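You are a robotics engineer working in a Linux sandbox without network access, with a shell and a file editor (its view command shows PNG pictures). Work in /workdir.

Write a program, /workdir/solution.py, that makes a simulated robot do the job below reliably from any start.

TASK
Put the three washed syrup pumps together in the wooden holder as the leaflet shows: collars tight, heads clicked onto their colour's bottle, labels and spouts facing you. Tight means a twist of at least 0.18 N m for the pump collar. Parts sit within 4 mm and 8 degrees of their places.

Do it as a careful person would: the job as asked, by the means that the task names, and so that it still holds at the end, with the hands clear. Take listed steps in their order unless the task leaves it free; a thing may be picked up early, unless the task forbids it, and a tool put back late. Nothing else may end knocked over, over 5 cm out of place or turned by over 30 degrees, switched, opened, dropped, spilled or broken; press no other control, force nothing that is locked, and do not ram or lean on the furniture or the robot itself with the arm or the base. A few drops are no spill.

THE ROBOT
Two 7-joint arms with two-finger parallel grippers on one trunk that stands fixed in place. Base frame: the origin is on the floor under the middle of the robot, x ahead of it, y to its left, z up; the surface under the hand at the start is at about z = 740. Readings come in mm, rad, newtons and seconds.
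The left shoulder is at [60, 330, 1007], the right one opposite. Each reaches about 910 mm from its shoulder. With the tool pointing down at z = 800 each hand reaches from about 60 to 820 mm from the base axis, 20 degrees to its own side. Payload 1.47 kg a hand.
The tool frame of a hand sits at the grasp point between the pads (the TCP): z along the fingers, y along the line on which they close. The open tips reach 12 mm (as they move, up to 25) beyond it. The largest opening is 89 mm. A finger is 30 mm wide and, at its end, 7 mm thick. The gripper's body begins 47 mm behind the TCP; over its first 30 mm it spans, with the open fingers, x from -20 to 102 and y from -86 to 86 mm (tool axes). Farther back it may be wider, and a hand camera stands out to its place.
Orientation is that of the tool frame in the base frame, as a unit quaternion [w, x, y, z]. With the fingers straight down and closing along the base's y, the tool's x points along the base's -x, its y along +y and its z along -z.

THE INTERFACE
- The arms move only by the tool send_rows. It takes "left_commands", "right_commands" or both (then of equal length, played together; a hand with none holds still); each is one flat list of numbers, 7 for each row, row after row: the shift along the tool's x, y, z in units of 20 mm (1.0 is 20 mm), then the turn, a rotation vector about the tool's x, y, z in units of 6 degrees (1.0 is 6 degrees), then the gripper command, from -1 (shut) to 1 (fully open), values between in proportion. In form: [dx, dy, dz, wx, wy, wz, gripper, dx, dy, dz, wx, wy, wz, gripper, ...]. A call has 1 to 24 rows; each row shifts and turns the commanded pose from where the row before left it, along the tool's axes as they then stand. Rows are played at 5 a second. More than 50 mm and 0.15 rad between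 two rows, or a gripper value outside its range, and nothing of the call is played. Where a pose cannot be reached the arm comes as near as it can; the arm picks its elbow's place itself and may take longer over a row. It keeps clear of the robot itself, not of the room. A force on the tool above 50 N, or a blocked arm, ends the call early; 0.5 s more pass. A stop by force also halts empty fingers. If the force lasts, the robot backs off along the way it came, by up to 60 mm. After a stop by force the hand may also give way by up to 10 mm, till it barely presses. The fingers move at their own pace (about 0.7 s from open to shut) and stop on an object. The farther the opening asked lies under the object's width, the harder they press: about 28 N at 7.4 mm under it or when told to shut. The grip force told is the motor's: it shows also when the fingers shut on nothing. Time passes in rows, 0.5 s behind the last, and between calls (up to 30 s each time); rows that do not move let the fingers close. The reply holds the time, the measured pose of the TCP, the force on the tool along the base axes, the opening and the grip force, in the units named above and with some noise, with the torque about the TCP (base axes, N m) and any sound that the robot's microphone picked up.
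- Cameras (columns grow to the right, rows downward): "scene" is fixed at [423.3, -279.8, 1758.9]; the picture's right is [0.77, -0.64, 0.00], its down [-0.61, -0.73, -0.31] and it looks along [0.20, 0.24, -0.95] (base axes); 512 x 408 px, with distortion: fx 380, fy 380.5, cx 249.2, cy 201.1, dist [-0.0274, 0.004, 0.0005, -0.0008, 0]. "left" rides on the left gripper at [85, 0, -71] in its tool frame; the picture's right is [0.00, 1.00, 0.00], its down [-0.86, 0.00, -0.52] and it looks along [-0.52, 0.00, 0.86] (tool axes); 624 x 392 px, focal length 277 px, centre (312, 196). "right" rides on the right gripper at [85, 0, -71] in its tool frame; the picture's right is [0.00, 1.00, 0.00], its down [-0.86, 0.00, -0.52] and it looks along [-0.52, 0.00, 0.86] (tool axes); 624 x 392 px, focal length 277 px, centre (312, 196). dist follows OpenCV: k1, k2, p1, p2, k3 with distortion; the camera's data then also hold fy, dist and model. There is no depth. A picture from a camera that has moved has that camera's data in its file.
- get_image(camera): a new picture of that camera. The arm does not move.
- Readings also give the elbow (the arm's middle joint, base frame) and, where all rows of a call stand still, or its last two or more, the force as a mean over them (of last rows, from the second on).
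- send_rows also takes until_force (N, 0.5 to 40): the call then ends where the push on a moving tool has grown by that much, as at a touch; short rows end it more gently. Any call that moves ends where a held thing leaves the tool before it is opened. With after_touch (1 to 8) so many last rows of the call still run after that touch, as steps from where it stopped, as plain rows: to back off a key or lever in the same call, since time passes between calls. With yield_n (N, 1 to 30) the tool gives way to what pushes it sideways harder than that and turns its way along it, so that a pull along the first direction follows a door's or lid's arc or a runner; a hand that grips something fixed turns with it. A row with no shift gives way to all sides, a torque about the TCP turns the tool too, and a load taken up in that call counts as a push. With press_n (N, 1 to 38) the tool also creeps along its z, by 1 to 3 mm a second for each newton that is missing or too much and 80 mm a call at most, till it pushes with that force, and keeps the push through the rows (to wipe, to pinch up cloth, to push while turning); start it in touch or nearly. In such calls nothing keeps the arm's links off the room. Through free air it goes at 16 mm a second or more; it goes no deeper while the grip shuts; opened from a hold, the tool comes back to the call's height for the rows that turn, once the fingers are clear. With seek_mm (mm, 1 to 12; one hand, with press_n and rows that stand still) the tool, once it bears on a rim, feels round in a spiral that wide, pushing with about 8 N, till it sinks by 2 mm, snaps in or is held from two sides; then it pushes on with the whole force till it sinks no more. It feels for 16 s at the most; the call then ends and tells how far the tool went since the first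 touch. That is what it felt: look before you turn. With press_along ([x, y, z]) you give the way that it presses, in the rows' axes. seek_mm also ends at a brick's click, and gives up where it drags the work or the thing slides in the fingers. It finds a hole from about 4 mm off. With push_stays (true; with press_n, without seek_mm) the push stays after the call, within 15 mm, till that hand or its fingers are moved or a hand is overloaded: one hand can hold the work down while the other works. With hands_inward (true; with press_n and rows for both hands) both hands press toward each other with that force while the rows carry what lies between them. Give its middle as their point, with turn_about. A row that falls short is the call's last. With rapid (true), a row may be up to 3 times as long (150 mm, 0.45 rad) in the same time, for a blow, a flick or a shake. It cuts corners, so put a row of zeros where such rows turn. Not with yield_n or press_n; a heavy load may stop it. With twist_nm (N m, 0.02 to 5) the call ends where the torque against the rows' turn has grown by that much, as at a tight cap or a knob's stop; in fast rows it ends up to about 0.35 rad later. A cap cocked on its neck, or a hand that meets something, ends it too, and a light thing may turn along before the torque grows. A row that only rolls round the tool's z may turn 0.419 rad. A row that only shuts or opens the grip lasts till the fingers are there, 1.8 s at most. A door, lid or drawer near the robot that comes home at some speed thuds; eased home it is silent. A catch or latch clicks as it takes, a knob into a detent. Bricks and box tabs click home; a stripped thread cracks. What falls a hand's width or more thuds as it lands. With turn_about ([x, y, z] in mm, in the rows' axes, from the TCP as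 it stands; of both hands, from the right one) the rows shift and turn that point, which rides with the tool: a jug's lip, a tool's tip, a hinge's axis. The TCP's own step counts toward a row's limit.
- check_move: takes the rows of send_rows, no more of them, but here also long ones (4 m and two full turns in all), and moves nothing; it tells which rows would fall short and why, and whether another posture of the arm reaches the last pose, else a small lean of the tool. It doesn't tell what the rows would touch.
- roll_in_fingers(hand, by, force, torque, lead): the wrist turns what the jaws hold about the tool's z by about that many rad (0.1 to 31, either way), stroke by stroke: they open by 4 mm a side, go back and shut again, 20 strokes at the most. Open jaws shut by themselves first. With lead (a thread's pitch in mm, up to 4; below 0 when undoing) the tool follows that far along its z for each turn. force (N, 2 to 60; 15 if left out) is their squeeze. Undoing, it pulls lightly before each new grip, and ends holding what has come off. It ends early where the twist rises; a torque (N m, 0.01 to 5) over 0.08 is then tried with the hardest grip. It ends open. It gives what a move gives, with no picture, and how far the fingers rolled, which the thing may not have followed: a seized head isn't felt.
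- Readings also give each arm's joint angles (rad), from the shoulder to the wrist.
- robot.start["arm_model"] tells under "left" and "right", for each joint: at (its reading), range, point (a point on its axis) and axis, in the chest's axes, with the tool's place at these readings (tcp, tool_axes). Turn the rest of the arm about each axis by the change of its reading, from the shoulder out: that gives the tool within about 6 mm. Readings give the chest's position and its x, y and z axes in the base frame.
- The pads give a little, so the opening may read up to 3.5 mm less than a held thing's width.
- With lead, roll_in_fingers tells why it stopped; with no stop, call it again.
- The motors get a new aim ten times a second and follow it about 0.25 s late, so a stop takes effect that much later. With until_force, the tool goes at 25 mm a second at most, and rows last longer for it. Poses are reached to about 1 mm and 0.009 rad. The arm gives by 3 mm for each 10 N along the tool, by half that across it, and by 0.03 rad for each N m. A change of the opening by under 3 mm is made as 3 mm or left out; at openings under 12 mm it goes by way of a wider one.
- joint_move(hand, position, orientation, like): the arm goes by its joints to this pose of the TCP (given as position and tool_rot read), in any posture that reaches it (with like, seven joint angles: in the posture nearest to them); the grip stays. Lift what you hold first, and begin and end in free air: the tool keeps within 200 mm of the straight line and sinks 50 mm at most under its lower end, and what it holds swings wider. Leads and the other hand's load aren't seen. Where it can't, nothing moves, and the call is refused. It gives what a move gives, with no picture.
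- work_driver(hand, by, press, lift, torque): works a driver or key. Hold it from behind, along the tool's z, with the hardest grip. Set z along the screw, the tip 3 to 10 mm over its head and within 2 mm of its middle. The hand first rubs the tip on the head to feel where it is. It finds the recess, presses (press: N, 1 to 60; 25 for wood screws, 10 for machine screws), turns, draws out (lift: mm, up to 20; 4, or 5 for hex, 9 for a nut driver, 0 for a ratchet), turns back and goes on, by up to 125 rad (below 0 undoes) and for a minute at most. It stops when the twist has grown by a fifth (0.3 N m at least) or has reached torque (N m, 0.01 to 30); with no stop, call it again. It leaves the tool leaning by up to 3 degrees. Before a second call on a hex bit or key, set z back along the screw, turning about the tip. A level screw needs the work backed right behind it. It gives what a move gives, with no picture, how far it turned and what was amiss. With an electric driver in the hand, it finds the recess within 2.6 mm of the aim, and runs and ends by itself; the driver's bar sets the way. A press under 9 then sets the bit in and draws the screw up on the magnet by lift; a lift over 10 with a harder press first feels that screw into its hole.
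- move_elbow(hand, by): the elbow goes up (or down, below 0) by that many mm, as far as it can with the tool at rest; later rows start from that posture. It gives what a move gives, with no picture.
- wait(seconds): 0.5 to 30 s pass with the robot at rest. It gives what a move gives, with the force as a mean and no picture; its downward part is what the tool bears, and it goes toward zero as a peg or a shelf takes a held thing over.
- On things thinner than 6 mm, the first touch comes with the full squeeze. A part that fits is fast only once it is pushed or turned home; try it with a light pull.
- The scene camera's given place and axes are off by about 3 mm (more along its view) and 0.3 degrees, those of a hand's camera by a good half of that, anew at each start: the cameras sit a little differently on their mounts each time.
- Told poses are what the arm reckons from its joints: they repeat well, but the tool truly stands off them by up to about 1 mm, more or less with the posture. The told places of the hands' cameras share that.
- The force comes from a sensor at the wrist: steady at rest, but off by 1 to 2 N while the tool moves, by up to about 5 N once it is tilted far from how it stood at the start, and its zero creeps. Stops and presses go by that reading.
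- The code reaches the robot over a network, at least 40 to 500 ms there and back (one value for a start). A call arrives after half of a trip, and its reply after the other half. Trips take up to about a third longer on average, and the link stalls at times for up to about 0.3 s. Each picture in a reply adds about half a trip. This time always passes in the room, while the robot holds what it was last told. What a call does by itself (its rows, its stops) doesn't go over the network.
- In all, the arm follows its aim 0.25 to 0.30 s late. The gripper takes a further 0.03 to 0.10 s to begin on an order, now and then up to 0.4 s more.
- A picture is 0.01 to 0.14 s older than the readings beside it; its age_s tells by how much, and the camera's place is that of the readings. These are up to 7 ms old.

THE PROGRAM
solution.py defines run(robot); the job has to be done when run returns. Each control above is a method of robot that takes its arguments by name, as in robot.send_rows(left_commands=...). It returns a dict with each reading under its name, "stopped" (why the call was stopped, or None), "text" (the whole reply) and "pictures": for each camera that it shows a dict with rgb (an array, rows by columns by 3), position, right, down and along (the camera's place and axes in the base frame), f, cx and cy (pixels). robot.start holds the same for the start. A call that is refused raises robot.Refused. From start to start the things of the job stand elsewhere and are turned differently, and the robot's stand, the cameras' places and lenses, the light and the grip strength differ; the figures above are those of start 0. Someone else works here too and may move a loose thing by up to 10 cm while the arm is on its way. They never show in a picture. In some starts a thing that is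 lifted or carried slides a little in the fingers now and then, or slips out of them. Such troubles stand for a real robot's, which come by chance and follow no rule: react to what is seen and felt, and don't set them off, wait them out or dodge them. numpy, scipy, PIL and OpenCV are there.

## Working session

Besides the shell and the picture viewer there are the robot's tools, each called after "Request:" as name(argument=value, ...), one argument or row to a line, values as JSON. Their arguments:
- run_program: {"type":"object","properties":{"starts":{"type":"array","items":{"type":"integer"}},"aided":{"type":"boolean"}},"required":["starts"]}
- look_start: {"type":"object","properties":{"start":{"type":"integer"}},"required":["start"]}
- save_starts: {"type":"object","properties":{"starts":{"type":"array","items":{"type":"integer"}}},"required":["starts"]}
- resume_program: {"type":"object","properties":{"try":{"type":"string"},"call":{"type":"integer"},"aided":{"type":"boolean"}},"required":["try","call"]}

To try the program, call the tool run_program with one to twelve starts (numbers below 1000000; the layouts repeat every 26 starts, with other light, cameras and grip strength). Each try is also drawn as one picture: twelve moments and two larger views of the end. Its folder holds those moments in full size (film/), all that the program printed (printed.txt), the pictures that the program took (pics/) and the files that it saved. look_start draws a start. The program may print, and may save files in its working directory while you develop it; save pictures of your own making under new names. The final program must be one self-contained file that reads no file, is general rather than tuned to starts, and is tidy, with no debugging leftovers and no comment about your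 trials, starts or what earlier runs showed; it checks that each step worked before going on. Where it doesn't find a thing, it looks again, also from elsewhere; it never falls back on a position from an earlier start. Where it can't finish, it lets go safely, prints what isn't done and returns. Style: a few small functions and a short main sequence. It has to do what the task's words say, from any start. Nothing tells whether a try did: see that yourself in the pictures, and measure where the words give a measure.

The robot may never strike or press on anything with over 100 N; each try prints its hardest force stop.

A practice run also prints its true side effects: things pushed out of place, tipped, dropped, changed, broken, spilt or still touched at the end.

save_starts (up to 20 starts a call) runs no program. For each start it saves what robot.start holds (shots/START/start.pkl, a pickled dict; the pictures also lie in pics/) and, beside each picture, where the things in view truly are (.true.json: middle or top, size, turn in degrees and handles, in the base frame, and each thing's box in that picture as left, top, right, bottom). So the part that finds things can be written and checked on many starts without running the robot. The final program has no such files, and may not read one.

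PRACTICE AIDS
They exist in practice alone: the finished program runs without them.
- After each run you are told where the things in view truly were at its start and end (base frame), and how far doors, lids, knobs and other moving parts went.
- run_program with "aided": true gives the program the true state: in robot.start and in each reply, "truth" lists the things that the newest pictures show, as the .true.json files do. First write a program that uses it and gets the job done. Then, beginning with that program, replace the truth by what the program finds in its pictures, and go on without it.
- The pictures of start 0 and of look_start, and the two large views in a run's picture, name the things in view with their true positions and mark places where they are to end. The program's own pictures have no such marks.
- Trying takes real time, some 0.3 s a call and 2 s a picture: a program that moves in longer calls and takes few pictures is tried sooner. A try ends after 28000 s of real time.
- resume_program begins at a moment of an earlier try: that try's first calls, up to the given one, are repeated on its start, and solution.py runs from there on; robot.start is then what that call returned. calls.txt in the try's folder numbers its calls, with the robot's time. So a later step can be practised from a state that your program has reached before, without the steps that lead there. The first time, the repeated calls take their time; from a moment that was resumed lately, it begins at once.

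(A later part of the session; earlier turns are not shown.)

```bash
cd /workdir && cat build.sh && wc -l src/*.py && cat src/a_head.py src/b_shapes.py src/c_room.py
```

```text
#!/bin/bash
cd /workdir; cat src/*.py > core.py
  132 src/a_head.py
   98 src/b_shapes.py
  370 src/c_room.py
  178 src/d_hand.py
  184 src/e_view.py
  125 src/f_find.py
  145 src/f_findb.py
  318 src/g_bench.py
  289 src/h_task.py
 1839 total
"""Puts three syrup pumps together in their wooden holder, in the order of the leaflet.

The right hand does all the fitting, with a fresh close look before each grip and each fit. A part that it can't
take from straight above is first carried to a free spot by whichever hand reaches it.
Lengths are in mm and angles in degrees. A part's frame has its origin at the foot of its axis, z up along the
axis and x toward the label or spout.
"""
from contextlib import suppress
from dataclasses import dataclass, field
from itertools import cycle, product

import cv2
import numpy as np
from scipy.ndimage import gaussian_filter1d
from scipy.spatial import ConvexHull
from scipy.spatial.transform import Rotation

TABLE = 740.0
HOLDER_TOP = TABLE + 35.5
POCKET_PITCH = 90.0
COLOURS = ('yellow', 'red', 'green')  # from left to right, as the leaflet shows them
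KINDS = ('bottle', 'barrel', 'piston', 'collar', 'head')  # in the order in which they are fitted
HEIGHT = {'bottle': 126, 'barrel': 125, 'piston': 64, 'collar': 27, 'head': 24}
SEAT = {'bottle': TABLE + 4, 'barrel': TABLE + 14, 'piston': TABLE + 109, 'collar': TABLE + 114.5, 'head': TABLE + 161}
SHOULDER = {'left': np.array([60, 330, 1007.0]), 'right': np.array([60, -330, 1007.0])}
WIDE = 89.0
UP = np.array([0, 0, 1.0])


class Trouble(Exception):
    """A step did not work out; it may be tried again."""


class Short(Trouble):
    """An arm did not get all the way to a pose."""


# ---------------------------------------------------------------- frames

def frame(position=(0, 0, 0), yaw=0.0, pitch=0.0, roll=0.0):
    """A 4 x 4 pose, turned about z, then about its own y, then about its own x."""
    pose = np.eye(4)
    pose[:3, :3] = Rotation.from_euler('ZYX', [yaw, pitch, roll], degrees=True).as_matrix()
    pose[:3, 3] = position
    return pose


def tool_frame(position, yaw, lean=0.0, roll=0.0):
    """A tool pose with the camera toward yaw and the fingers down, swung toward yaw by lean and to its left by roll."""
    return frame(position, yaw) @ nudged((0, 0, 0, roll, -lean, 0)) * [1, -1, -1, 1]


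def tool_angles(pose):
    """The yaw, lean and roll of tool_frame."""
    turn = Rotation.from_matrix(pose[:3, :3] * [1, -1, -1])
    yaw = wrap(2 * np.degrees(np.arctan2(*turn.as_quat()[2:])))
    roll, pitch, _ = (Rotation.from_euler('z', -yaw, degrees=True) * turn).as_rotvec(degrees=True)
    return np.array([yaw, -pitch, roll])


def heading(tool):
    """The yaw of a tool pose without roll, even one whose fingers point up."""
    return np.degrees(np.arctan2(tool[0, 1], -tool[1, 1]))


def nudged(by):
    """A pose from three shifts and a rotation vector."""
    pose = frame(by[:3])
    pose[:3, :3] = Rotation.from_rotvec(by[3:], degrees=True).as_matrix()
    return pose


def shifted(pose, by):
    pose = pose.copy()
    pose[:3, 3] += by
    return pose


def at_height(pose, z):
    return shifted(pose, UP * (z - pose[2, 3]))


def apply(pose, points):
    return np.asarray(points, float) @ pose[:3, :3].T + pose[:3, 3]


def wrap(angle):
    return (angle + 180) % 360 - 180


def yaw_of(pose):
    return np.degrees(np.arctan2(pose[1, 0], pose[0, 0]))


def tilt_of(pose):
    return np.degrees(np.arccos(np.clip(pose[2, 2], -1, 1)))


def is_upright(pose):
    return tilt_of(pose) < 10


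def gap(pose, other):
    """The level distance between two poses."""
    return np.hypot(*(pose[:2, 3] - other[:2, 3]))


def outward(side, position):
    """The direction in which a point lies from a shoulder."""
    return np.degrees(np.arctan2(position[1] - SHOULDER[side][1], position[0] - SHOULDER[side][0]))


@dataclass(eq=False)
class Thing:
    kind: str
    pose: np.ndarray
    colour: str = None
    score: float = 0.0
    lost: bool = False  # its pose can't be trusted
    tried: list = field(default_factory=list)  # the tool poses, in its frame, from which it did not get to its place

    @property
    def middle(self):
        return apply(self.pose, UP * HEIGHT.get(self.kind, 0) / 2)

    @property
    def corners(self):
        return apply(self.pose, np.vstack([solid.corners for solid in SOLIDS[self.kind]]))

    def failures(self, offset):
        """How often the part has been tried with the tool turned about as in this pose."""
        return sum(np.trace(offset[:3, :3].T @ tried[:3, :3]) > 2.8 for tried in self.tried)


# ---------------------------------------------------------------- shapes of the things

def oblong(length, width, z, corner=0.0, y=0.0):
    """A level outline with these half sizes and rounded corners."""
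    angles = np.radians(np.arange(5, 360, 10) if corner else np.arange(45, 360, 90))
    way = np.column_stack([np.cos(angles), np.sin(angles)])
    points = np.sign(way) * [length - corner, width - corner] + corner * way + [0, y]
    return np.column_stack([points, np.full(len(points), z)])


def ring(radius, z):
    return oblong(radius, radius, z, radius)


class Solid:
    """A convex body between two outlines, of which those named in rims show as edges."""

    def __init__(self, low, high, rims=(0, 1)):
        self.ends, self.rims = np.array([low, high]), rims
        self.corners = np.vstack(self.ends)
        self.middle = self.corners.mean(axis=0)
        self.radius = np.linalg.norm(self.corners - self.middle, axis=1).max()
        self.planes = np.unique(ConvexHull(self.corners).equations.round(4), axis=0)

    def edges(self, eye):
        """The lines that may show from this viewpoint, as pairs of points."""
        low, high = self.ends
        facing = np.sum(np.cross(np.roll(low, -1, 0) - low, high - low) * (eye - low), axis=1) > 0
        turning = (facing != np.roll(facing, 1)) | (len(low) == 4)
        return np.concatenate([np.stack([low, high], 1)[turning]] + [loop(self.ends[k]) for k in self.rims])

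    def surface_toward(self, way):
        """The point at which a ray from the middle leaves the body."""
        depth, slope = self.planes @ [*self.middle, 1], self.planes[:, :3] @ way
        return self.middle + way / np.max(-slope / depth)

    def hides(self, points, eye):
        depth = points @ self.planes[:, :3].T + self.planes[:, 3] + 0.15
        slope = (eye - points) @ self.planes[:, :3].T
        crossing = -depth / np.where(slope == 0, 1e-9, slope)
        enters = np.where(slope < 0, crossing, 0).max(axis=1).clip(0)
        leaves = np.where(slope >= 0, crossing, 1).min(axis=1).clip(None, 1)
        return enters < leaves


def loop(outline):
    return np.stack([outline, np.roll(outline, -1, 0)], 1)


def rod(radius, low, high, rims=(0, 1)):
    return Solid(ring(radius, low), ring(radius, high), rims)


def slab(length, width, low, high):
    return Solid(oblong(length, width, low), oblong(length, width, high))


def pipe(radius, start, end):
    way = np.subtract(end, start)
    pose = frame(start, pitch=np.degrees(np.arctan2(way[0], way[2])))
    return Solid(apply(pose, ring(radius, 0)), apply(pose, ring(radius, np.linalg.norm(way))), ())


SOLIDS = {
    'bottle': [Solid(oblong(24.3, 24.3, 3, 7), oblong(24.3, 24.3, 96, 7), (0,)),
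               Solid(oblong(24.3, 24.3, 96, 7), oblong(20.7, 20.7, 103, 7), ()), rod(13.4, 103, 126, (1,))],
    'barrel': [rod(3.3, 0, 76, (0,)), Solid(ring(5, 82), ring(10.2, 92), ()), rod(10.2, 92, 116.4, ()), rod(13.7, 116.4, 125.2)],
    'piston': [rod(5.5, 0, 19, ()), rod(6.5, 19, 27.6), rod(4.8, 27.6, 61.6, ()), Solid(ring(4.8, 61.6), ring(3.4, 64), (1,))],
    'collar': [Solid(ring(17.85, 0.4), ring(17.5, 26.1))],
    'head': [rod(8.7, 0, 12.3, (0,)), rod(12.9, 12.3, 23.7), pipe(3.1, (12, 0, 18.4), (46.5, 0, 17.2)),
             pipe(3, (46.5, 0, 17.2), (46.5, 0, 9))],
    'holder': [slab(37.5, 134.4, 0, 35.5)],
    'stand': [slab(85, 25, 127, 130)] + [Solid(*(oblong(1.5, 25, z) + (x, 0, 0) for z in (3, 127))) for x in (-83.5, 83.5)],
    'rack': [slab(80, 25, 0, 24)],
    'board': [slab(85, 25, 0, 12)],
    'leaflet': [Solid(oblong(110, 235, 0) + (105, 0, 0), oblong(110, 235, 105) + (105, 0, 0)),
                Solid(oblong(100, 220, 100) + (115, 0, 0), oblong(20, 220, 380) + (195, 0, 0))],
}
# Other lines that show: the rims of holes, and the coils of the piston's spring.
MARKS = {'piston': [ring(5.5, z) for z in (4, 7, 10, 13, 16)],
         'bottle': [ring(10.9, 126)], 'barrel': [ring(8.3, 125.2)], 'collar': [ring(5.4, 27.2), ring(15.3, 0.3)],
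         'head': [ring(5, 0)], 'holder': [oblong(26, 26, 35.5, y=y) for y in (-POCKET_PITCH, 0, POCKET_PITCH)]}
BORES = {'holder': (), 'bottle': (0,), 'rack': (-50, 0, 50)}  # where solid things have upright holes, along their x


def tip_reach(opening):
    """How far the fingertips stand beyond the TCP; they swing forward as they close."""
    return np.sqrt(55 ** 2 - (opening / 2 - 9) ** 2) - 30


def finger_solids(opening):
    """Bodies in the tool frame that amply cover the pads and their links."""
    y, tip = opening / 2, tip_reach(opening)
    outlines = [(16, 5.5, tip + 2, y + 4), (17, 10, tip - 40, y + 8.5), (17, 13, tip - 48, y + 12), (17, 22, -62, 42)]
    return [Solid(*(oblong(length, width, z, y=side * middle) for length, width, z, middle in pair))
            for side in (-1, 1) for pair in zip(outlines, outlines[1:])]


# ---------------------------------------------------------------- clearance and reach

# Upright blocks that cover each thing: middle x and y, half length, half width, corner radius, top.
BLOCKS = {
    'bottle': [(0, 0, 25, 25, 6, 103), (0, 0, 14, 14, 14, 126)],
    'barrel': [(0, 0, 14, 14, 14, 125)],
    'piston': [(0, 0, 6, 6, 6, 64)],
    'collar': [(0, 0, 18, 18, 18, 27)],
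    'head': [(0, 0, 13, 13, 13, 24), (30, 0, 20, 3.5, 3.5, 21)],
    'holder': [(0, 0, 38, 135, 0, 36), (0, 0, 12, 157, 0, 3)],
    'stand': [(0, 0, 86, 26, 0, 130), (0, 0, 86, 41, 0, 3)],
    'rack': [(0, 0, 80, 25, 0, 24)],
    'board': [(0, 0, 85, 25, 0, 12)] + [(x, 0, 5, 5, 5, 32) for x in (-58, 0, 58)],
    'leaflet': [(121.5, 0, 128.5, 233, 0, 100)] + [(172 + 12 * k, 0, 150 - 12 * k, 216, 0, 140 + 40 * k) for k in range(8)],
}
TABLE_BLOCK = (0, 0, 0, 2000, 2000, 0, TABLE + 1.5)
OVERHEAD = 18  # the room that is kept on passing over a thing


def blocks_of(things):
    """Rows of x, y, yaw (rad), half length, half width, corner radius, top."""
    rows = []
    for thing in things:
        if is_upright(thing.pose):
            for x, y, *size, top in BLOCKS[thing.kind]:
                middle = apply(thing.pose, (x, y, top))
                rows.append((*middle[:2], np.radians(yaw_of(thing.pose)), *size, middle[2]))
        else:
            for corners in (apply(thing.pose, solid.corners) for solid in SOLIDS[thing.kind]):
                middle, size, yaw = cv2.minAreaRect(np.float32(corners[:, :2]))
                rows.append((*middle, np.radians(yaw), *np.divide(size, 2), 0, corners[:, 2].max()))
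    return np.reshape(rows, (-1, 7))


def distances(points, blocks):
    """From each point to each block; below 0 inside."""
    x, y, yaw, length, width, corner, top = blocks.T
    dx, dy = points[:, :1] - x, points[:, 1:2] - y
    u = np.abs(dx * np.cos(yaw) + dy * np.sin(yaw)) - length + corner
    v = np.abs(dy * np.cos(yaw) - dx * np.sin(yaw)) - width + corner
    beside = np.hypot(np.maximum(u, 0), np.maximum(v, 0)) + np.minimum(np.maximum(u, v), 0) - corner
    above = points[:, 2:] - top
    return np.hypot(np.maximum(beside, 0), np.maximum(above, 0)) + np.minimum(np.maximum(beside, above), 0)


def room_at(points, things):
    """The least distance of the points from the table and the things."""
    return distances(points, np.vstack([TABLE_BLOCK, blocks_of(things)])).min()


def room_round(balls, blocks):
    return np.min(distances(balls[:, :3], blocks) - balls[:, 3:], initial=999)


def placed(pose, balls):
    return np.column_stack([apply(pose, balls[:, :3]), balls[:, 3]])


def finger_balls(opening):
    """Balls (x, y, z, radius) in the tool frame that cover the fingers."""
    y, tip = opening / 2, tip_reach(opening)
    one = [(x, y + 3.5, tip - 4, 4) for x in (-11, -4, 4, 11)]
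    one += [(x, y + 6.5, tip - back, 7) for x in (-9, 0, 9) for back in (15, 27, 39)]
    one += [(0, y + 9 + 27 * k, (tip - 48) * (1 - k) - 58 * k, 10) for k in (0, 0.33, 0.67, 1)]
    return np.array([(x, s * y, z, r) for x, y, z, r in one for s in (-1, 1)])


BODY_BALLS = np.array(
    [(x, y, -57, 11) for x in (-11, 11) for y in (-44, -22, 0, 22, 44)]
    + [(0, y, -80, 27) for y in (-30, 0, 30)] + [(0, y, z, 36) for y in (-18, 18) for z in (-110, -135)]
    + [(0, 0, z, 42) for z in (-170, -210, -255)] + [(93, 0, -80, 25), (66, 0, -105, 10)]
    + [(-51, y, z, 9) for y in (-11, 0, 11) for z in (-89, -102, -116)] + [(-37, 0, -94, 14), (0, -46, -172, 14)])


def wrist_of(side, pose):
    """Where the wrist joint stands, and the direction from the tool's axis to it."""
    along, behind = pose[:3, 2], pose[:3, 3] - 247 * pose[:3, 2]
    inward = (SHOULDER[side] - behind) * [1, 1, 0]
    inward -= along * (inward @ along)
    inward /= np.linalg.norm(inward)
    return behind + 76 * inward, inward


def reach_left(side, pose):
    """How much farther the arm could stretch; below 0 where the pose is out of its reach."""
    wrist, inward = wrist_of(side, pose)
    span = np.linalg.norm(wrist - SHOULDER[side])
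    if pose[:3, 0] @ inward > np.cos(np.radians(14)) or span < 190:
        return -1.0
    return 646 - span


def wrist_bend(side, pose):
    """The angle between the forearm and the tool. Where it is small, the arm can't turn the tool freely."""
    wrist = wrist_of(side, pose)[0]
    span = np.linalg.norm(wrist - SHOULDER[side])
    dip = np.arccos(min(1, (span ** 2 + 351 ** 2 - 298 ** 2) / (702 * span))) - np.arcsin((wrist - SHOULDER[side])[2] / span)
    return np.degrees(np.arccos(frame(yaw=outward(side, wrist), pitch=np.degrees(dip) + 13)[:3, 0] @ pose[:3, 2]))


def body_balls(side, pose):
    """Balls in the base frame that cover the gripper's body and the wrist."""
    wrist, inward = wrist_of(side, pose)
    across = 45 * np.cross(inward, pose[:3, 2])
    return np.vstack([placed(pose, BODY_BALLS), (*(wrist + across), 52), (*(wrist - across), 52)])


def clearance(side, pose, opening, blocks, own):
    """The least room round the hand and wrist. The fingers may come close to what they stand over or are to grip."""
    fingers, body = placed(pose, finger_balls(opening)), body_balls(side, pose)
    beside = blocks[blocks[:, 6] > np.min(fingers[:, 2] - fingers[:, 3])]
    return min(room_round(fingers, beside), room_round(body, blocks), 4 * room_round(body, own))


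def lift_over(balls, blocks):
    """How far the balls have to be raised to pass over small things anywhere, and over the blocks that stand near."""
    beside = distances(balls[:, :3] * [1, 1, 0], blocks) - balls[:, 3:]
    tops = np.maximum(blocks[:, 6] - 2.5 * np.maximum(beside - 30, 0), TABLE + HEIGHT['collar'])
    return np.max(tops.T + OVERHEAD - balls[:, 2] + balls[:, 3])


def travel_height(things):
    """The height over which nothing stands in the way."""
    return np.max(blocks_of(thing for thing in things if thing.kind in HEIGHT)[:, 6], initial=TABLE + 139) + OVERHEAD


# ---------------------------------------------------------------- ways to hold a part

AROUND = np.arange(0, 360, 15)
# Near each part's top: how far down its axis the pads reach, and its width there.
NEAR_TOP = {'bottle': (70, 49), 'barrel': (117, 27), 'piston': (34, 10), 'collar': (4, 35.5), 'head': (4, 26)}
# Near its foot, which leaves the top to the other hand: how far up its axis the pads reach, and its width there.
NEAR_FOOT = {'bottle': (55, 49), 'barrel': (112, 20.5), 'piston': (30, 13), 'collar': (11, 35.5), 'head': (9.5, 17.5)}
# The same for other places at which a lying part can be shifted.
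ELSEWHERE = {'bottle': [(72, 49), (90, 49)], 'barrel': [(45, 6.6), (75, 6.6), (147, 27)], 'piston': [(22, 11), (60, 10), (80, 10)],
             'collar': [(28, 35.5), (46, 35.5)], 'head': []}


def offset_from_above(point, yaw, lean, width):
    """The tool pose whose pads reach down to the given point, with the upright line over it well between them."""
    pose = tool_frame((0, 0, 0), yaw, lean)
    corner = apply(pose, (-11 * np.sign(lean + 1e-6), 0, tip_reach(width) - 4)) - 4 * UP
    inset = np.sign(lean + 1e-6) * np.interp(abs(lean), [0, 40, 60], [11, 0, -3])
    return shifted(pose, point - corner - inset * frame(yaw=yaw)[:3, 0])


def offset_from_side(limit, depth, yaw, lean, width):
    """The tool pose whose pads reach up the axis to a limit, and past the axis by a depth where they lie across it."""
    pose = tool_frame((0, 0, 0), 0, lean)
    corner = apply(pose, (15 * np.sign(lean), 0, tip_reach(width)))
    past = np.interp(abs(lean), [90, 135, 180], [depth, 0, -15])
    limit -= (10 + depth) * max(0, 1 / np.tan(np.radians(min(abs(lean), 90))))
    return frame(yaw=yaw) @ shifted(pose, (past * np.sign(lean), 0, limit) - corner)


def top_holds(part, leans, for_fitting):
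    """Holds with which a part can be stood upright: the tool's pose in the part's frame, the width, and a cost."""
    depth, width = NEAR_TOP[part.kind]
    places = [((0, 0, depth), width, AROUND[::6] if part.kind == 'bottle' else AROUND, 0)]
    if part.kind == 'head':
        places = [((0, 0, depth), width, (off, off + 180), abs(off) / 5) for off in (0, -14, 14, -26, 26)]
    if not for_fitting:
        places += {'bottle': [((0, 0, 108), 27, AROUND, 6)], 'collar': [((0, 0, 15), width, AROUND[::2], 10)],
                   'head': [((0, 0, 13), width, (0, 180, -35, 35, 145, -145), 10), ((35, 0, 9), 6.2, (0, 180), 12),
                            ((18, -6, 3), 62.5, (90,), 25), ((18, 6, 3), 62.5, (-90,), 25)]}.get(part.kind, [])
    return [(offset_from_above(point, yaw, lean, width), width, cost)
            for point, width, yaws, cost in places for yaw, lean in product(yaws, leans) if tilt_of(part.pose) < 50]


def side_holds(part, for_hand_over):
    """The same for a part that has fallen over."""
    places, leans = [NEAR_FOOT[part.kind]], [-90, -110, -135, -150, -165, -180]
    if not for_hand_over:
        places, leans = places + ELSEWHERE[part.kind], leans + [-70, 70, 90, 110, 135, 155]
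    yaws = AROUND[::6] if part.kind == 'bottle' else AROUND + np.degrees(np.arctan2(part.pose[2, 1], part.pose[2, 0]))
    return [(offset_from_side(limit, depth, yaw, lean, width), width, cost)
            for (limit, width), (depth, cost), yaw, lean in product(places, ((9, 0), (6, 3), (3.5, 6)), yaws, leans)]


# ---------------------------------------------------------------- choosing a grip

HANDY = 25  # the cost up to which a part is fitted from where it stands
TOP_HEAVY = ('barrel', 'piston')  # these don't stand on the table


@dataclass
class Grip:
    """A way to hold a part: the tool's pose in the part's frame, and the width between the pads."""
    side: str
    offset: np.ndarray
    width: float
    opening: float
    cost: float = 0.0


class Site:
    """A part among the other things."""

    def __init__(self, part, others):
        stack = [t for t in others if t.kind in HEIGHT and is_upright(t.pose) and gap(t.pose, part.pose) < 8]
        self.part, self.rise = part, travel_height(others) - part.corners[:, 2].min()
        self.blocks = np.vstack([TABLE_BLOCK, blocks_of(t for t in others if t not in stack)])
        self.own = blocks_of([part, *stack])

    def awkwardness(self, side, pose, opening):
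        """What it costs to bring a hand down to a pose here and to lift the part; infinite where that can't be done."""
        yaw, lean, roll = tool_angles(pose)
        askew = abs(wrap(yaw - outward(side, pose[:3, 3])))
        if not -51 < lean < 63 or abs(roll) > 31 or (abs(lean) > 25 and askew > 110 - lean):
            return np.inf
        stretch = min(reach_left(side, pose), reach_left(side, shifted(pose, UP * self.rise)))
        if stretch < 0 or (room := clearance(side, pose, opening, self.blocks, self.own)) < 3:
            return np.inf
        bend = min(wrist_bend(side, shifted(pose, UP * self.rise * share)) for share in (0, 0.5, 1)) if lean > 15 else 90
        tightness = 2 * max(0, 16 - room) + 0.3 * max(0, 30 - stretch) + 0.7 * max(0, 20 - bend)
        return tightness + 0.03 * askew + 0.15 * max(0, askew - 140) + 0.3 * abs(roll)

    def cost_of(self, grip, turn=0):
        return self.awkwardness(grip.side, self.part.pose @ frame(yaw=turn) @ grip.offset, grip.opening)

    def best_turn(self, grip):
        """The least cost of a grip here, and the turn of the part that gives it. Only round parts may be turned."""
        turns = (0,) if self.part.kind in ('bottle', 'head') else range(0, 360, 20)
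        return min((self.cost_of(grip, turn), turn) for turn in turns)

    def grips(self, holds, sides=tuple(SHOULDER)):
        """Those of the holds with which the part can be lifted, the best first. None is tried more than twice."""
        grips = []
        for offset, width, cost in holds:
            slant, failures = 180 - tilt_of(self.part.pose @ offset), self.part.failures(offset)
            for side, (spare, narrow) in product(sides if slant < 63 and failures < 2 else (), ((20, 0), (11, 8))):
                grips.append(Grip(side, offset, width, min(width + spare, WIDE)))
                grips[-1].cost = self.cost_of(grips[-1]) + cost + narrow + 0.3 * slant + 12 * failures
        return sorted((grip for grip in grips if grip.cost < np.inf), key=lambda grip: grip.cost)

    def carrying_grips(self):
        return self.grips(top_holds(self.part, (0, -10, 10, -20, 20, 30, 40, 50, 60), for_fitting=False))

    def shifting_grips(self):
        return self.grips(side_holds(self.part, for_hand_over=False))

    def hand_over_grips(self):
        return self.grips(side_holds(self.part, for_hand_over=True), ['left'])


def fitting_grip(part, seat, others):
    """The best grip of the right hand that takes a part from where it stands to its seat, or None."""
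    holds = top_holds(part, (0, -10, 10, -20, 20, 30) if part.kind in TOP_HEAVY else (0,), for_fitting=True)
    grips, there = Site(part, others).grips(holds, ['right'])[:16], Site(Thing(part.kind, seat), others)
    for grip in grips:
        grip.cost += there.best_turn(grip)[0]
    return min((grip for grip in grips if grip.cost < np.inf), key=lambda grip: grip.cost, default=None)


def taking_grip(kind, giving):
    """The grip with which the right hand takes a part from the left: above the left's pads, and across them."""
    yaw, (depth, width) = heading(giving.offset), NEAR_TOP[kind]
    yaw = 180 * round((yaw - 135) / 180) if kind == 'head' else yaw - 90
    return Grip('right', offset_from_above(UP * max(depth, NEAR_FOOT[kind][0] + 4), yaw, 0, width), width, width + 20)


def free_spots(things, near):
    """Places on the table that the right hand reaches from above, the roomy and near ones first."""
    holder = next(t for t in things if t.kind == 'holder')
    spots = np.array([(x, y, TABLE + 1) for x in range(330, 740, 25) for y in holder.pose[1, 3] + np.arange(-400, 425, 25)])
    room = distances(spots, blocks_of(things)).min(axis=1)
    usable = (room > 45) & (np.linalg.norm(spots - SHOULDER['right'], axis=1) < 690)
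    order = np.argsort(0.1 * np.linalg.norm(spots - near, axis=1)[usable] - np.minimum(room[usable], 95))
    return (spots[usable][order] - UP)[:36:3]


def plan_standing(part, grip, seat, others, later):
    """The cost and pose of a free spot on which a part so held can be stood, to be fitted from there later on."""
    best = (np.inf, None)
    for spot, turn in product(free_spots(later, (part.middle + seat[:3, 3]) / 2), (0, -30, 30, -60, 60, -90, 90)):
        moved = Thing(part.kind, frame(spot, outward(grip.side, spot) + turn - tool_angles(grip.offset)[0]))
        cost = Site(moved, others).cost_of(grip)
        if cost < best[0] and (then := fitting_grip(moved, seat, later)) and cost + then.cost < best[0]:
            best = (cost + then.cost, moved.pose)
            if best[0] < 15:
                break
    return best


def plan_laying(part, grip, others):
    """A pose in which a fallen part so held can be laid down, for the left hand to hand it over from there; or None."""
    tilt, level = tilt_of(part.pose), np.cross(UP, part.pose[:3, 2])
    flat = nudged((0, 0, 0, *level / np.linalg.norm(level) * ((180 if tilt > 135 else 90) - tilt))) @ part.pose
    for spot, turn in product(free_spots(others, (420, 100, TABLE)), (0, 45, -45, 90, -90, 135, -135, 180)):
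        moved = Thing(part.kind, frame(yaw=turn - tool_angles(flat @ grip.offset)[0]) @ flat)
        moved.pose = shifted(moved.pose, spot - (*moved.middle[:2], moved.corners[:, 2].min()))
        site = Site(moved, others)
        if site.cost_of(grip) < HANDY and distances(moved.corners, blocks_of(others)).min() > 15:
            if any(then.cost < HANDY for then in site.hand_over_grips()):
                return moved.pose
    return None


def plan_relay(part, seat, others, later):
    """A grip for a part, if there is one, and the pose in which to set it down; None where it is to be handed over."""
    site = Site(part, others)
    for grip in site.carrying_grips()[:40:4] if part.kind not in TOP_HEAVY else []:
        cost, pose = plan_standing(part, grip, seat, others, later)
        if cost < HANDY:
            return grip, pose
    if not is_upright(part.pose):
        handing, shifting = site.hand_over_grips(), site.shifting_grips()
        if handing and handing[0].cost < shifting[0].cost + 20:
            return handing[0], None
        for grip in shifting[:20:4]:
            if (pose := plan_laying(part, grip, others)) is not None:
                return grip, pose
    return None, None


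def rolling_axis(part):
    """The axis of a round part that lies on its side; zero for any other."""
    return part.pose[:3, 2] * (part.kind in (*TOP_HEAVY, 'collar') and 45 < tilt_of(part.pose) < 135)


def drag_shifts(part, others):
    """The level shifts along which a part is free to slide; first those that leave the most room for a hand.

    A round part soon rolls out from under the fingers, so it goes across its axis only at every other try.
    """
    blocks, axis, shifts = blocks_of(others), rolling_axis(part), []
    points = np.vstack([part.corners[::6], (part.corners[::6] + part.middle) / 2])
    bearing = (distances(points * [1, 1, 0], blocks).min(axis=0) < -5) & (blocks[:, 6] < points[:, 2].max())
    in_way = blocks[(blocks[:, 6] > points[:, 2].min() + 4) & ~bearing]
    at_start = np.minimum(distances(points, in_way).min(axis=0), 2) - 1.5
    for yaw in AROUND + np.degrees(np.arctan2(axis[1], axis[0])):
        for shift in np.outer(np.arange(20, 230, 15), frame(yaw=yaw)[:3, 0]):
            if (distances(points + shift, in_way).min(axis=0) < at_start).any():
                break
            middle = np.array([*(part.middle + shift)[:2], TABLE])
            cramped = np.max(25 + 0.45 * np.minimum(blocks[:, 6] - TABLE, 140) - distances(middle[None], blocks))
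            far = min(np.linalg.norm(middle - shoulder) for shoulder in SHOULDER.values()) - 720
            rolling = np.linalg.norm(np.cross(shift, axis)) * (0.1 if len(part.tried) % 2 else 1)
            shifts.append((max(0, cramped, far, 330 - middle[0]) + 0.03 * np.linalg.norm(shift) + rolling, shift))
    return [shift for _, shift in sorted(shifts, key=lambda pair: pair[0])]


def touches(part):
    """Poses in which shut fingers bear on a part, and a cost: with their lowest corner, or with their tips across a round part."""
    axis, solids, up = rolling_axis(part), SOLIDS[part.kind], part.pose[2, :3]
    tops = [solid.surface_toward(up) for solid in solids]
    tops = [apply(part.pose, top) for top in tops if not any(solid.hides(top[None], top + 200 * up)[0] for solid in solids)]
    for top, yaw, lean, roll in product(tops, AROUND[::2], (0, -15, 15, -30, 30, 45), (0, -25, 25)):
        pose = tool_frame(top, yaw, lean, roll)
        corner = np.sign(pose[2, :2].round(3)) * (13, 5)
        for x in (0, -11, 11) if axis.any() and abs(axis @ pose[:3, 0]) < 0.35 else corner[:1]:
            cost = 0.2 * abs(lean) + 0.3 * abs(x) + 0.3 * np.linalg.norm(top - part.middle)
            yield pose @ frame((x, corner[1], -tip_reach(0))), cost


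def plan_dragging(part, others):
    """A hand, the pose in which its shut fingertips bear on a part, and the shift that drags the part into the open."""
    site, choices = Site(part, others), []
    for (pose, cost), side in product(touches(part), SHOULDER):
        if (cost := cost + site.awkwardness(side, pose, 0)) < np.inf:
            choices.append((cost + 12 * part.failures(np.linalg.inv(part.pose) @ pose), side, pose))
    choices.sort(key=lambda choice: choice[0])
    for shift, (_, side, pose) in product(drag_shifts(part, others)[:60], choices[:40]):
        if is_upright(part.pose):  # pressed behind its middle, it slides rather than tips
            pose = shifted(pose, -7 * shift / np.linalg.norm(shift))
        if all(site.awkwardness(side, shifted(pose, share * shift), 0) < np.inf for share in np.linspace(1, 0, 11)):
            return side, pose, shift
    raise Trouble(f'there is no way to take the {part.kind}')
```

```bash
cd /workdir && cat src/d_hand.py src/e_view.py
```

```text
# ---------------------------------------------------------------- moving a hand

USUAL_POSTURE = [0, 0, 0, 1.8, 0, 1.3, 0]


def hub(side, yaw):
    """A place in this direction from the shoulder at which the arm can turn its tool freely."""
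    return SHOULDER[side] + 400 * frame(yaw=yaw)[:3, 0]


def line(side, start, end, step=40.0):
    """Poses from start to end, a row apart. The wrist turns the way round that keeps it off its stop."""
    ends = []
    for pose in (start, end):
        yaw, lean, roll = tool_angles(pose)
        ahead = outward(side, pose[:3, 3])
        ends.append(np.array([*pose[:3, 3], ahead + wrap(yaw - ahead), lean, roll]))
    if abs(wrap(ends[1][3] - ends[0][3])) < 10:
        ends[1][3] = ends[0][3] + wrap(ends[1][3] - ends[0][3])
    change = ends[1] - ends[0]
    count = int(max(np.linalg.norm(change[:3]) / step, np.linalg.norm(change[3:]) / 7)) + 1
    return [tool_frame(p[:3], *p[3:]) for p in np.linspace(*ends, count + 1)[1:]]


class Hand:
    def __init__(self, robot, side):
        self.robot, self.side, self.reply = robot, side, robot.start
        self.asked, self.mount_error = WIDE, np.eye(4)
        self.part = self.grip = self.origin = None

    def reading(self, name):
        return self.reply[f'{self.side}_{name}']

    @property
    def pose(self):
        pose = frame(self.reading('position'))
        pose[:3, :3] = Rotation.from_quat(np.roll(self.reading('tool_rot'), -1)).as_matrix()
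        return pose

    @property
    def wound_up(self):
        return max(abs(self.reading('joint angles')[k]) for k in (0, 4)) > 2.2

    def play(self, poses, **options):
        """Goes through the poses, and tells whether it got to the last without being stopped."""
        steps = [np.linalg.inv(a) @ b for a, b in zip([self.pose] + poses, poses)]
        rows = [[*s[:3, 3] / 20, *Rotation.from_matrix(s[:3, :3]).as_rotvec(degrees=True) / 6, 2 * self.asked / WIDE - 1]
                for s in steps]
        for first in range(0, len(rows), 24):
            commands = {f'{self.side}_commands': np.ravel(rows[first:first + 24]).tolist()}
            self.reply = self.robot.send_rows(**commands, **options)
            self.follow_part()
            if self.reply['stopped']:
                return False
        return True

    def follow_part(self):
        if self.part:
            self.part.pose = self.pose @ np.linalg.inv(self.grip.offset)
            if self.reading('opening') < self.grip.width - 5:
                part, self.part = self.part, None
                part.lost = True
                raise Trouble(f'the {part.kind} slipped out of the fingers')

    def move(self, *poses, within=3.0):
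        """Goes through free air, and corrects the last pose till it is within so many mm."""
        path = [pose for start, end in zip([self.pose, *poses], poses) for pose in line(self.side, start, end)]
        for _ in range(4):
            if not self.play(path + [poses[-1]]):
                raise Trouble(f'the {self.side} hand was stopped: {self.reply["stopped"]}')
            miss = np.linalg.norm(apply(self.pose, (0, 0, 40)) - apply(poses[-1], (0, 0, 40)))
            if miss < within:
                return
            path = line(self.side, self.pose, poses[-1])
        if miss > 3:
            raise Short(f'the {self.side} hand fell short by {miss:.0f} mm')

    def feel(self, pose, force=5.0, step=3.0):
        """Goes slowly to a pose or to a touch, and tells by how many mm it stayed short of that pose."""
        way = (pose - self.pose)[:3, 3]
        self.play(line(self.side, self.pose, pose, step), until_force=force)
        return (pose - self.pose)[:3, 3] @ way / np.linalg.norm(way)

    def descend(self, pose):
        """Goes down among the things, ready to stop at a touch."""
        if self.pose[2, 3] > pose[2, 3] + 5 and self.feel(pose, force=8, step=10) > 4:
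            raise Trouble(f'the {self.side} hand met something on its way down')

    def press(self, lowest):
        """Pushes straight down, ever harder but not below a height, and tells whether something snapped home."""
        start = self.pose
        for _ in range(40):
            self.play([at_height(start, self.pose[2, 3] - 2)])
            heard, push = self.reply['text'], self.reading('wrist_force')[2]
            if 'snap' in heard or push > 44 or self.pose[2, 3] < lowest:
                break
        self.rise(0.5 * max(push, 0))
        return 'snap' in heard + self.reply['text']

    def stroke(self, shift):
        """Goes by a level shift while it bears on a thing, and tells how far it got before it dropped off or was held up."""
        start, down, gone = self.pose, (-self.pose[2, :3]).tolist(), 0 * shift
        for share in np.linspace(0, 1, int(np.linalg.norm(shift) / 12) + 2):
            goal = at_height(shifted(start, share * shift), self.pose[2, 3])
            self.play(line(self.side, self.pose, goal, 4) + [goal], press_n=6, press_along=down)
            if self.pose[2, 3] < start[2, 3] - 3 or np.hypot(*self.reading('wrist_force')[:2]) > 14:
                break
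            gone = share * shift
        return gone

    def rise(self, by):
        """Goes up; along the axis of a held part, if that leans as in a hole."""
        way = self.part.pose[:3, 2] if self.part and tilt_of(self.part.pose) < 50 else UP
        self.play(line(self.side, self.pose, shifted(self.pose, way * by), 15))

    def open_to(self, opening):
        self.asked = min(opening, WIDE)
        self.play([self.pose])

    def close_on(self, part, grip):
        """Feels its way to the grip, which stands open a little short of the part, and shuts it."""
        self.grip, goal = grip, part.pose @ grip.offset
        if self.feel(goal, step=5) > 3:
            raise Trouble(f'the fingers met something on their way to the {part.kind}')
        self.open_to(0)
        if abs(self.reading('opening') - grip.width) > 4:
            raise Trouble(f'the fingers missed the {part.kind}')
        self.part, self.origin = part, part.pose
        part.pose = shifted(part.pose, goal[:3, 1] * (goal[:3, 1] @ (self.pose - goal)[:3, 3]))
        grip.offset = np.linalg.inv(part.pose) @ self.pose

    def let_go(self):
        self.part = None
        self.open_to(self.grip.opening)

    def roll(self, by, torque, lead):
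        """Screws what stands between the fingers by so many rad or up to the torque, and tells how far."""
        self.reply = self.robot.roll_in_fingers(hand=self.side, by=by, force=15, torque=torque, lead=lead)
        self.asked = self.reading('opening')
        return abs(self.reply['fingers rolled'])

    def swing_to(self, pose, **options):
        """Goes to a pose by the joints, and tells whether the arm found a way."""
        position, orientation = pose[:3, 3].tolist(), np.roll(Rotation.from_matrix(pose[:3, :3]).as_quat(), 1).tolist()
        try:
            self.reply = self.robot.joint_move(hand=self.side, position=position, orientation=orientation, **options)
        except self.robot.Refused:
            return False
        self.follow_part()
        return True

    def unwind(self, pose):
        """Takes the usual posture at a pose, or else nearby. A wrist that has turned over gets there with the tool swung out."""
        ahead = outward(self.side, self.pose[:3, 3])
        down, out = (tool_frame(hub(self.side, ahead) + UP * 130, ahead, lean) for lean in (0, 70))
        if not self.swing_to(pose, like=USUAL_POSTURE) and not self.swing_to(down, like=USUAL_POSTURE):
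            self.swing_to(out)
            self.swing_to(out, like=USUAL_POSTURE)
            self.swing_to(down, like=USUAL_POSTURE)

    def look(self):
        picture = self.robot.get_image(camera=self.side)['pictures'][self.side]
        return View(picture, self.pose, self.reading('opening'), self.mount_error)

    def laden_balls(self, pose):
        """Balls that cover the hand and what it holds, with the tool at this pose."""
        points = np.vstack([np.vstack(np.linspace(*solid.ends, 3)) for solid in SOLIDS[self.part.kind]])
        load = placed(pose @ np.linalg.inv(self.grip.offset), np.pad(points, ((0, 0), (0, 1))))
        return np.vstack([load, placed(pose, finger_balls(self.grip.width)), body_balls(self.side, pose)])

    def lowest(self, pose):
        """The height of the lowest point of the hand, or of what it holds, with the tool at this pose."""
        points = apply(pose, [*product((-15, 15), (-50, 50), (25,)), *product((-90, 90), (-90, 90), (-250,)), (112, 0, -60)])
        if self.part:
            points = np.vstack([points, Thing(self.part.kind, pose @ np.linalg.inv(self.grip.offset)).corners])
        return points[:, 2].min()


# ---------------------------------------------------------------- pictures

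# Each tone's span of hue, saturation and brightness, the table's brightness being 1.
TONES = {
    'red': ((-12, 8), (0.25, 1), (0.3, 9)), 'brown': ((8, 25), (0.22, 1), (0.12, 1.3)), 'wood': ((25, 38), (0.28, 1), (0.25, 9)),
    'yellow': ((38, 58), (0.3, 1), (0.35, 9)), 'green': ((100, 165), (0.17, 1), (0.25, 9)),
    'table': ((-180, 180), (0, 0.15), (0.65, 1.3)), 'grey': ((-180, 180), (0, 0.2), (0.3, 1.4)),
    'black': ((-180, 180), (0, 0.25), (0, 0.6)), 'white': ((-180, 180), (0, 0.14), (1.3, 9)),
}


def bodies_of(things):
    return [(thing.pose, solid) for thing in things for solid in SOLIDS[thing.kind]]


class View:
    """A picture from a hand's camera, with its colours told as multiples of the table's grey."""

    def __init__(self, picture, tool, opening, mount_error):
        self.focal, self.centre = picture['f'], np.array([picture['cx'], picture['cy']]) - 0.5
        self.camera = np.eye(4)
        self.camera[:3] = np.column_stack([picture[name] for name in ('right', 'down', 'along', 'position')])
        self.camera = self.camera @ mount_error
        self.tool, self.fingers = tool, [(tool, solid) for solid in finger_solids(opening)]
        self.rgb = cv2.GaussianBlur(np.asarray(picture['rgb'], np.float32), (0, 0), 0.6)
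        top = self.rgb.max(axis=2)
        greyish = (self.clear_of([]) > 0) & (np.ptp(self.rgb, axis=2) < 0.3 * top) & (top > 50)
        self.rgb /= np.median(self.rgb[greyish], axis=0)
        self.hsv = cv2.cvtColor(self.rgb, cv2.COLOR_RGB2HSV)
        self.hsv[..., 0] = wrap(self.hsv[..., 0])
        self.changes = None

    @property
    def eye(self):
        return self.camera[:3, 3]

    def project(self, points, nudge=np.eye(4)):
        back = np.linalg.inv(self.camera @ nudge).astype(points.dtype)
        local = points @ back[:3, :3].T + back[:3, 3]
        return self.centre + self.focal * local[..., :2] / np.maximum(local[..., 2:], 1)

    def shows(self, pixels, margin=3):
        return np.all(np.abs(pixels - self.centre) < self.centre - margin, axis=-1)

    def tone(self, name):
        if name == 'shaded':
            return self.shading()
        low, high = np.array(TONES[name], float).T
        return np.float32(cv2.inRange(self.hsv, low, high) > 0)

    def shading(self):
        """Toward 1 where a thin grey thing stands out: by its shading on the grey table, or as dark on white."""
        grey, value = cv2.erode(self.tone('grey'), np.ones((3, 3))), np.ascontiguousarray(self.hsv[..., 2])
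        around = cv2.GaussianBlur(value * grey, (0, 0), 6) / (cv2.GaussianBlur(grey, (0, 0), 6) + 1e-3)
        unlike = grey * np.minimum(np.abs(value / (around + 1e-3) - 1), 0.12)
        on_white = cv2.morphologyEx(self.tone('white'), cv2.MORPH_CLOSE, np.ones((25, 25))) * self.tone('grey')
        return np.clip(cv2.GaussianBlur(unlike, (0, 0), 1.5) / 0.05 - 0.3, on_white, 1)

    def compare(self, earlier, gone):
        """Notes where the picture differs from an earlier one from the same place; unknown where things are gone."""
        marks = np.array([(self.eye[0] + x, self.eye[1] + y, TABLE) for x, y in product((-150, 150), repeat=2)])
        warp = cv2.getPerspectiveTransform(np.float32(earlier.project(marks)), np.float32(self.project(marks)))
        new, old = (np.log(view.rgb.mean(axis=2) + 0.05) for view in (self, earlier))
        old = cv2.warpPerspective(old, warp, old.shape[::-1], borderMode=cv2.BORDER_REPLICATE)
        old += cv2.GaussianBlur(np.clip(new - old, -0.06, 0.06), (0, 0), 15)
        beyond = np.maximum(new - cv2.dilate(old, np.ones((3, 3))), cv2.erode(old, np.ones((3, 3))) - new)
        changes = cv2.morphologyEx(np.clip(beyond / 0.05 - 0.3, 0, 1), cv2.MORPH_CLOSE, np.ones((3, 3)))
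        self.changes = np.where(self.clear_of(gone), changes, np.float32(np.nan))

    def clear_of(self, things):
        """1 at the pixels that show neither the fingers nor these things."""
        clear = np.ones(self.rgb.shape[:2], np.float32)
        for pose, solid in self.fingers + bodies_of(things):
            cv2.fillConvexPoly(clear, cv2.convexHull(np.int32(self.project(apply(pose, solid.corners)))), 0)
        return cv2.erode(clear, np.ones((5, 5)))

    def sees(self, points, bodies):
        """Which of the points lie in the picture with nothing in front of them."""
        seen = self.shows(self.project(points))
        sight = points.mean(axis=0) - self.eye
        for pose, solid in self.fingers + bodies:
            middle = apply(pose, solid.middle) - self.eye
            aside = np.linalg.norm(middle - sight * np.clip(middle @ sight / (sight @ sight), 0, 1))
            if seen.any() and aside < solid.radius + np.linalg.norm(np.ptp(points, axis=0)) / 2:
                back = np.linalg.inv(pose)
                seen[seen] = ~solid.hides(apply(back, points[seen]), apply(back, self.eye))
        return seen


def sample(image, pixels):
    pixels = np.float32(np.clip(pixels, -9, 9999))
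    return cv2.remap(image, pixels[..., 0], pixels[..., 1], cv2.INTER_LINEAR)


# ---------------------------------------------------------------- fitting a shape to the edges in pictures

REACH = np.arange(-20, 20.25, 0.5)  # the pixels across an expected edge at which the real one is sought


def visible_edges(thing, view, bodies):
    """Points on the thing's edges as the view should show them, their directions in the picture, and their lengths."""
    eye = apply(np.linalg.inv(thing.pose), view.eye)
    lines = [solid.edges(eye) for solid in SOLIDS[thing.kind]] + [loop(mark) for mark in MARKS.get(thing.kind, [])]
    lines = apply(thing.pose, np.concatenate(lines))
    spans = np.diff(view.project(lines), axis=1)[:, 0]
    lengths = np.linalg.norm(spans, axis=1) + 1e-6
    counts = np.ceil(np.minimum(lengths, 600) / 4).astype(int)
    index = np.repeat(np.arange(len(lines)), counts)
    share = np.concatenate([(np.arange(n) + 0.5) / n for n in counts])[:, None]
    points = lines[index, 0] * (1 - share) + lines[index, 1] * share
    seen = view.sees(points, bodies + bodies_of([thing]))
    index = index[seen]
    return points[seen], spans[index] / lengths[index, None], np.minimum(lengths / counts, 4)[index]


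def edge_evidence(thing, view, bodies, pivot):
    """For each edge point: the contrast met across it, how it shifts with the thing and the camera, and its length."""
    points, along, lengths = visible_edges(thing, view, bodies)
    if len(points) < 8:
        return None
    pixels, across = view.project(points), along[:, ::-1] * [1, -1]
    scan = pixels[:, None] + REACH[:, None] * across[:, None]
    colours = sum(sample(view.rgb, scan + side * along[:, None]) for side in (-1.2, 0, 1.2)) / 3
    contrast = np.linalg.norm(np.gradient(colours, 0.5, axis=1), axis=2) * view.shows(scan, 1)
    contrast = gaussian_filter1d(contrast, 1, axis=1) / np.sqrt(colours.max(axis=2).mean(axis=1, keepdims=True) + 0.05)
    steps = [nudged(by) for by in 0.1 * np.eye(6)]
    moved = [view.project(apply(pivot @ step @ np.linalg.inv(pivot), points)) for step in steps]
    moved += [view.project(points, step) for step in steps]
    return contrast, np.einsum('kij,ij->ik', np.array(moved) - pixels, across) / 0.1, lengths


def best_guess(contrast, shifts, lengths):
    """Tries many changes of pose, ever closer round the best, for the one that lays the most edge on contrast."""
    table, rows = np.minimum(contrast, 0.15) * lengths[:, None], np.arange(len(lengths))[:, None]
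    dice, best = np.random.default_rng(0).normal(size=(400, shifts.shape[1])), np.zeros(shifts.shape[1])
    dice[0] = 0
    for scale, blur in ((1, 3), (0.5, 2), (0.25, 1)):
        tries = best + scale * dice
        columns = np.clip(np.round((shifts @ tries.T - REACH[0]) / 0.5), 0, len(REACH) - 1).astype(int)
        sums = gaussian_filter1d(table, blur, axis=1)[rows, columns].sum(axis=0)
        best = tries[np.argmax(sums * (1 - 0.01 * np.sum(tries ** 2, axis=1)))]
    return best


def nearest_edges(contrast, expected):
    """Where the clearest edge near each expected place lies, and how clear it is."""
    before, middle, after = contrast[:, :-2], contrast[:, 1:-1], contrast[:, 2:]
    peaks = np.where((middle > before) & (middle >= after), middle, 0)
    columns = np.argmax(np.sqrt(peaks) * np.exp(-((REACH[1:-1] - expected[:, None]) / 2.5) ** 2), axis=1)
    a, b, c = (side[np.arange(len(columns)), columns] for side in (before, middle, after))
    return REACH[columns + 1] + 0.25 * (a - c) / np.minimum(a - 2 * b + c, -1e-6), b


def fit(thing, views, others, spread, pivot=None, camera_spread=np.zeros(6)):
    """Moves a thing onto its edges in the views, and scores it by the share of them that were found.

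    spread tells how far it may be off along and about the axes of pivot: by default level ones through its middle.
    With camera_spread the views' camera is corrected too, and that correction is returned.
    """
    if pivot is None:
        pivot = frame(thing.middle)
    spreads, bodies = np.append(spread, camera_spread), bodies_of(others)
    start, so_far, correction, thing.score = thing.pose, np.zeros(12), np.eye(4), 0.0
    for round_ in range(3):
        evidence = [found for found in (edge_evidence(thing, view, bodies, pivot) for view in views) if found]
        if not evidence:
            break
        contrast, shifts, lengths = (np.concatenate(part) for part in zip(*evidence))
        shifts = shifts * spreads
        change = np.zeros(12) if round_ else best_guess(contrast, shifts, lengths)
        for _ in range(4):
            places, clearness = nearest_edges(contrast, shifts @ change)
            misses = places - shifts @ change
            weights = 0.5 * lengths * np.clip(clearness / 0.06 - 0.25, 0, 1) / (1 + (misses / 0.7) ** 2) ** 2
            change = np.linalg.solve(shifts.T * weights @ shifts + np.eye(12), shifts.T * weights @ places - so_far)
        so_far += change
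        thing.pose = pivot @ nudged((so_far * spreads)[:6]) @ np.linalg.inv(pivot) @ start
        thing.score = lengths @ ((np.abs(misses) < 1) & (clearness > 0.035)) / (lengths.sum() + 15)
        for view in views:
            view.camera = view.camera @ nudged((change * spreads)[6:])
        correction = correction @ nudged((change * spreads)[6:])
    return correction
```

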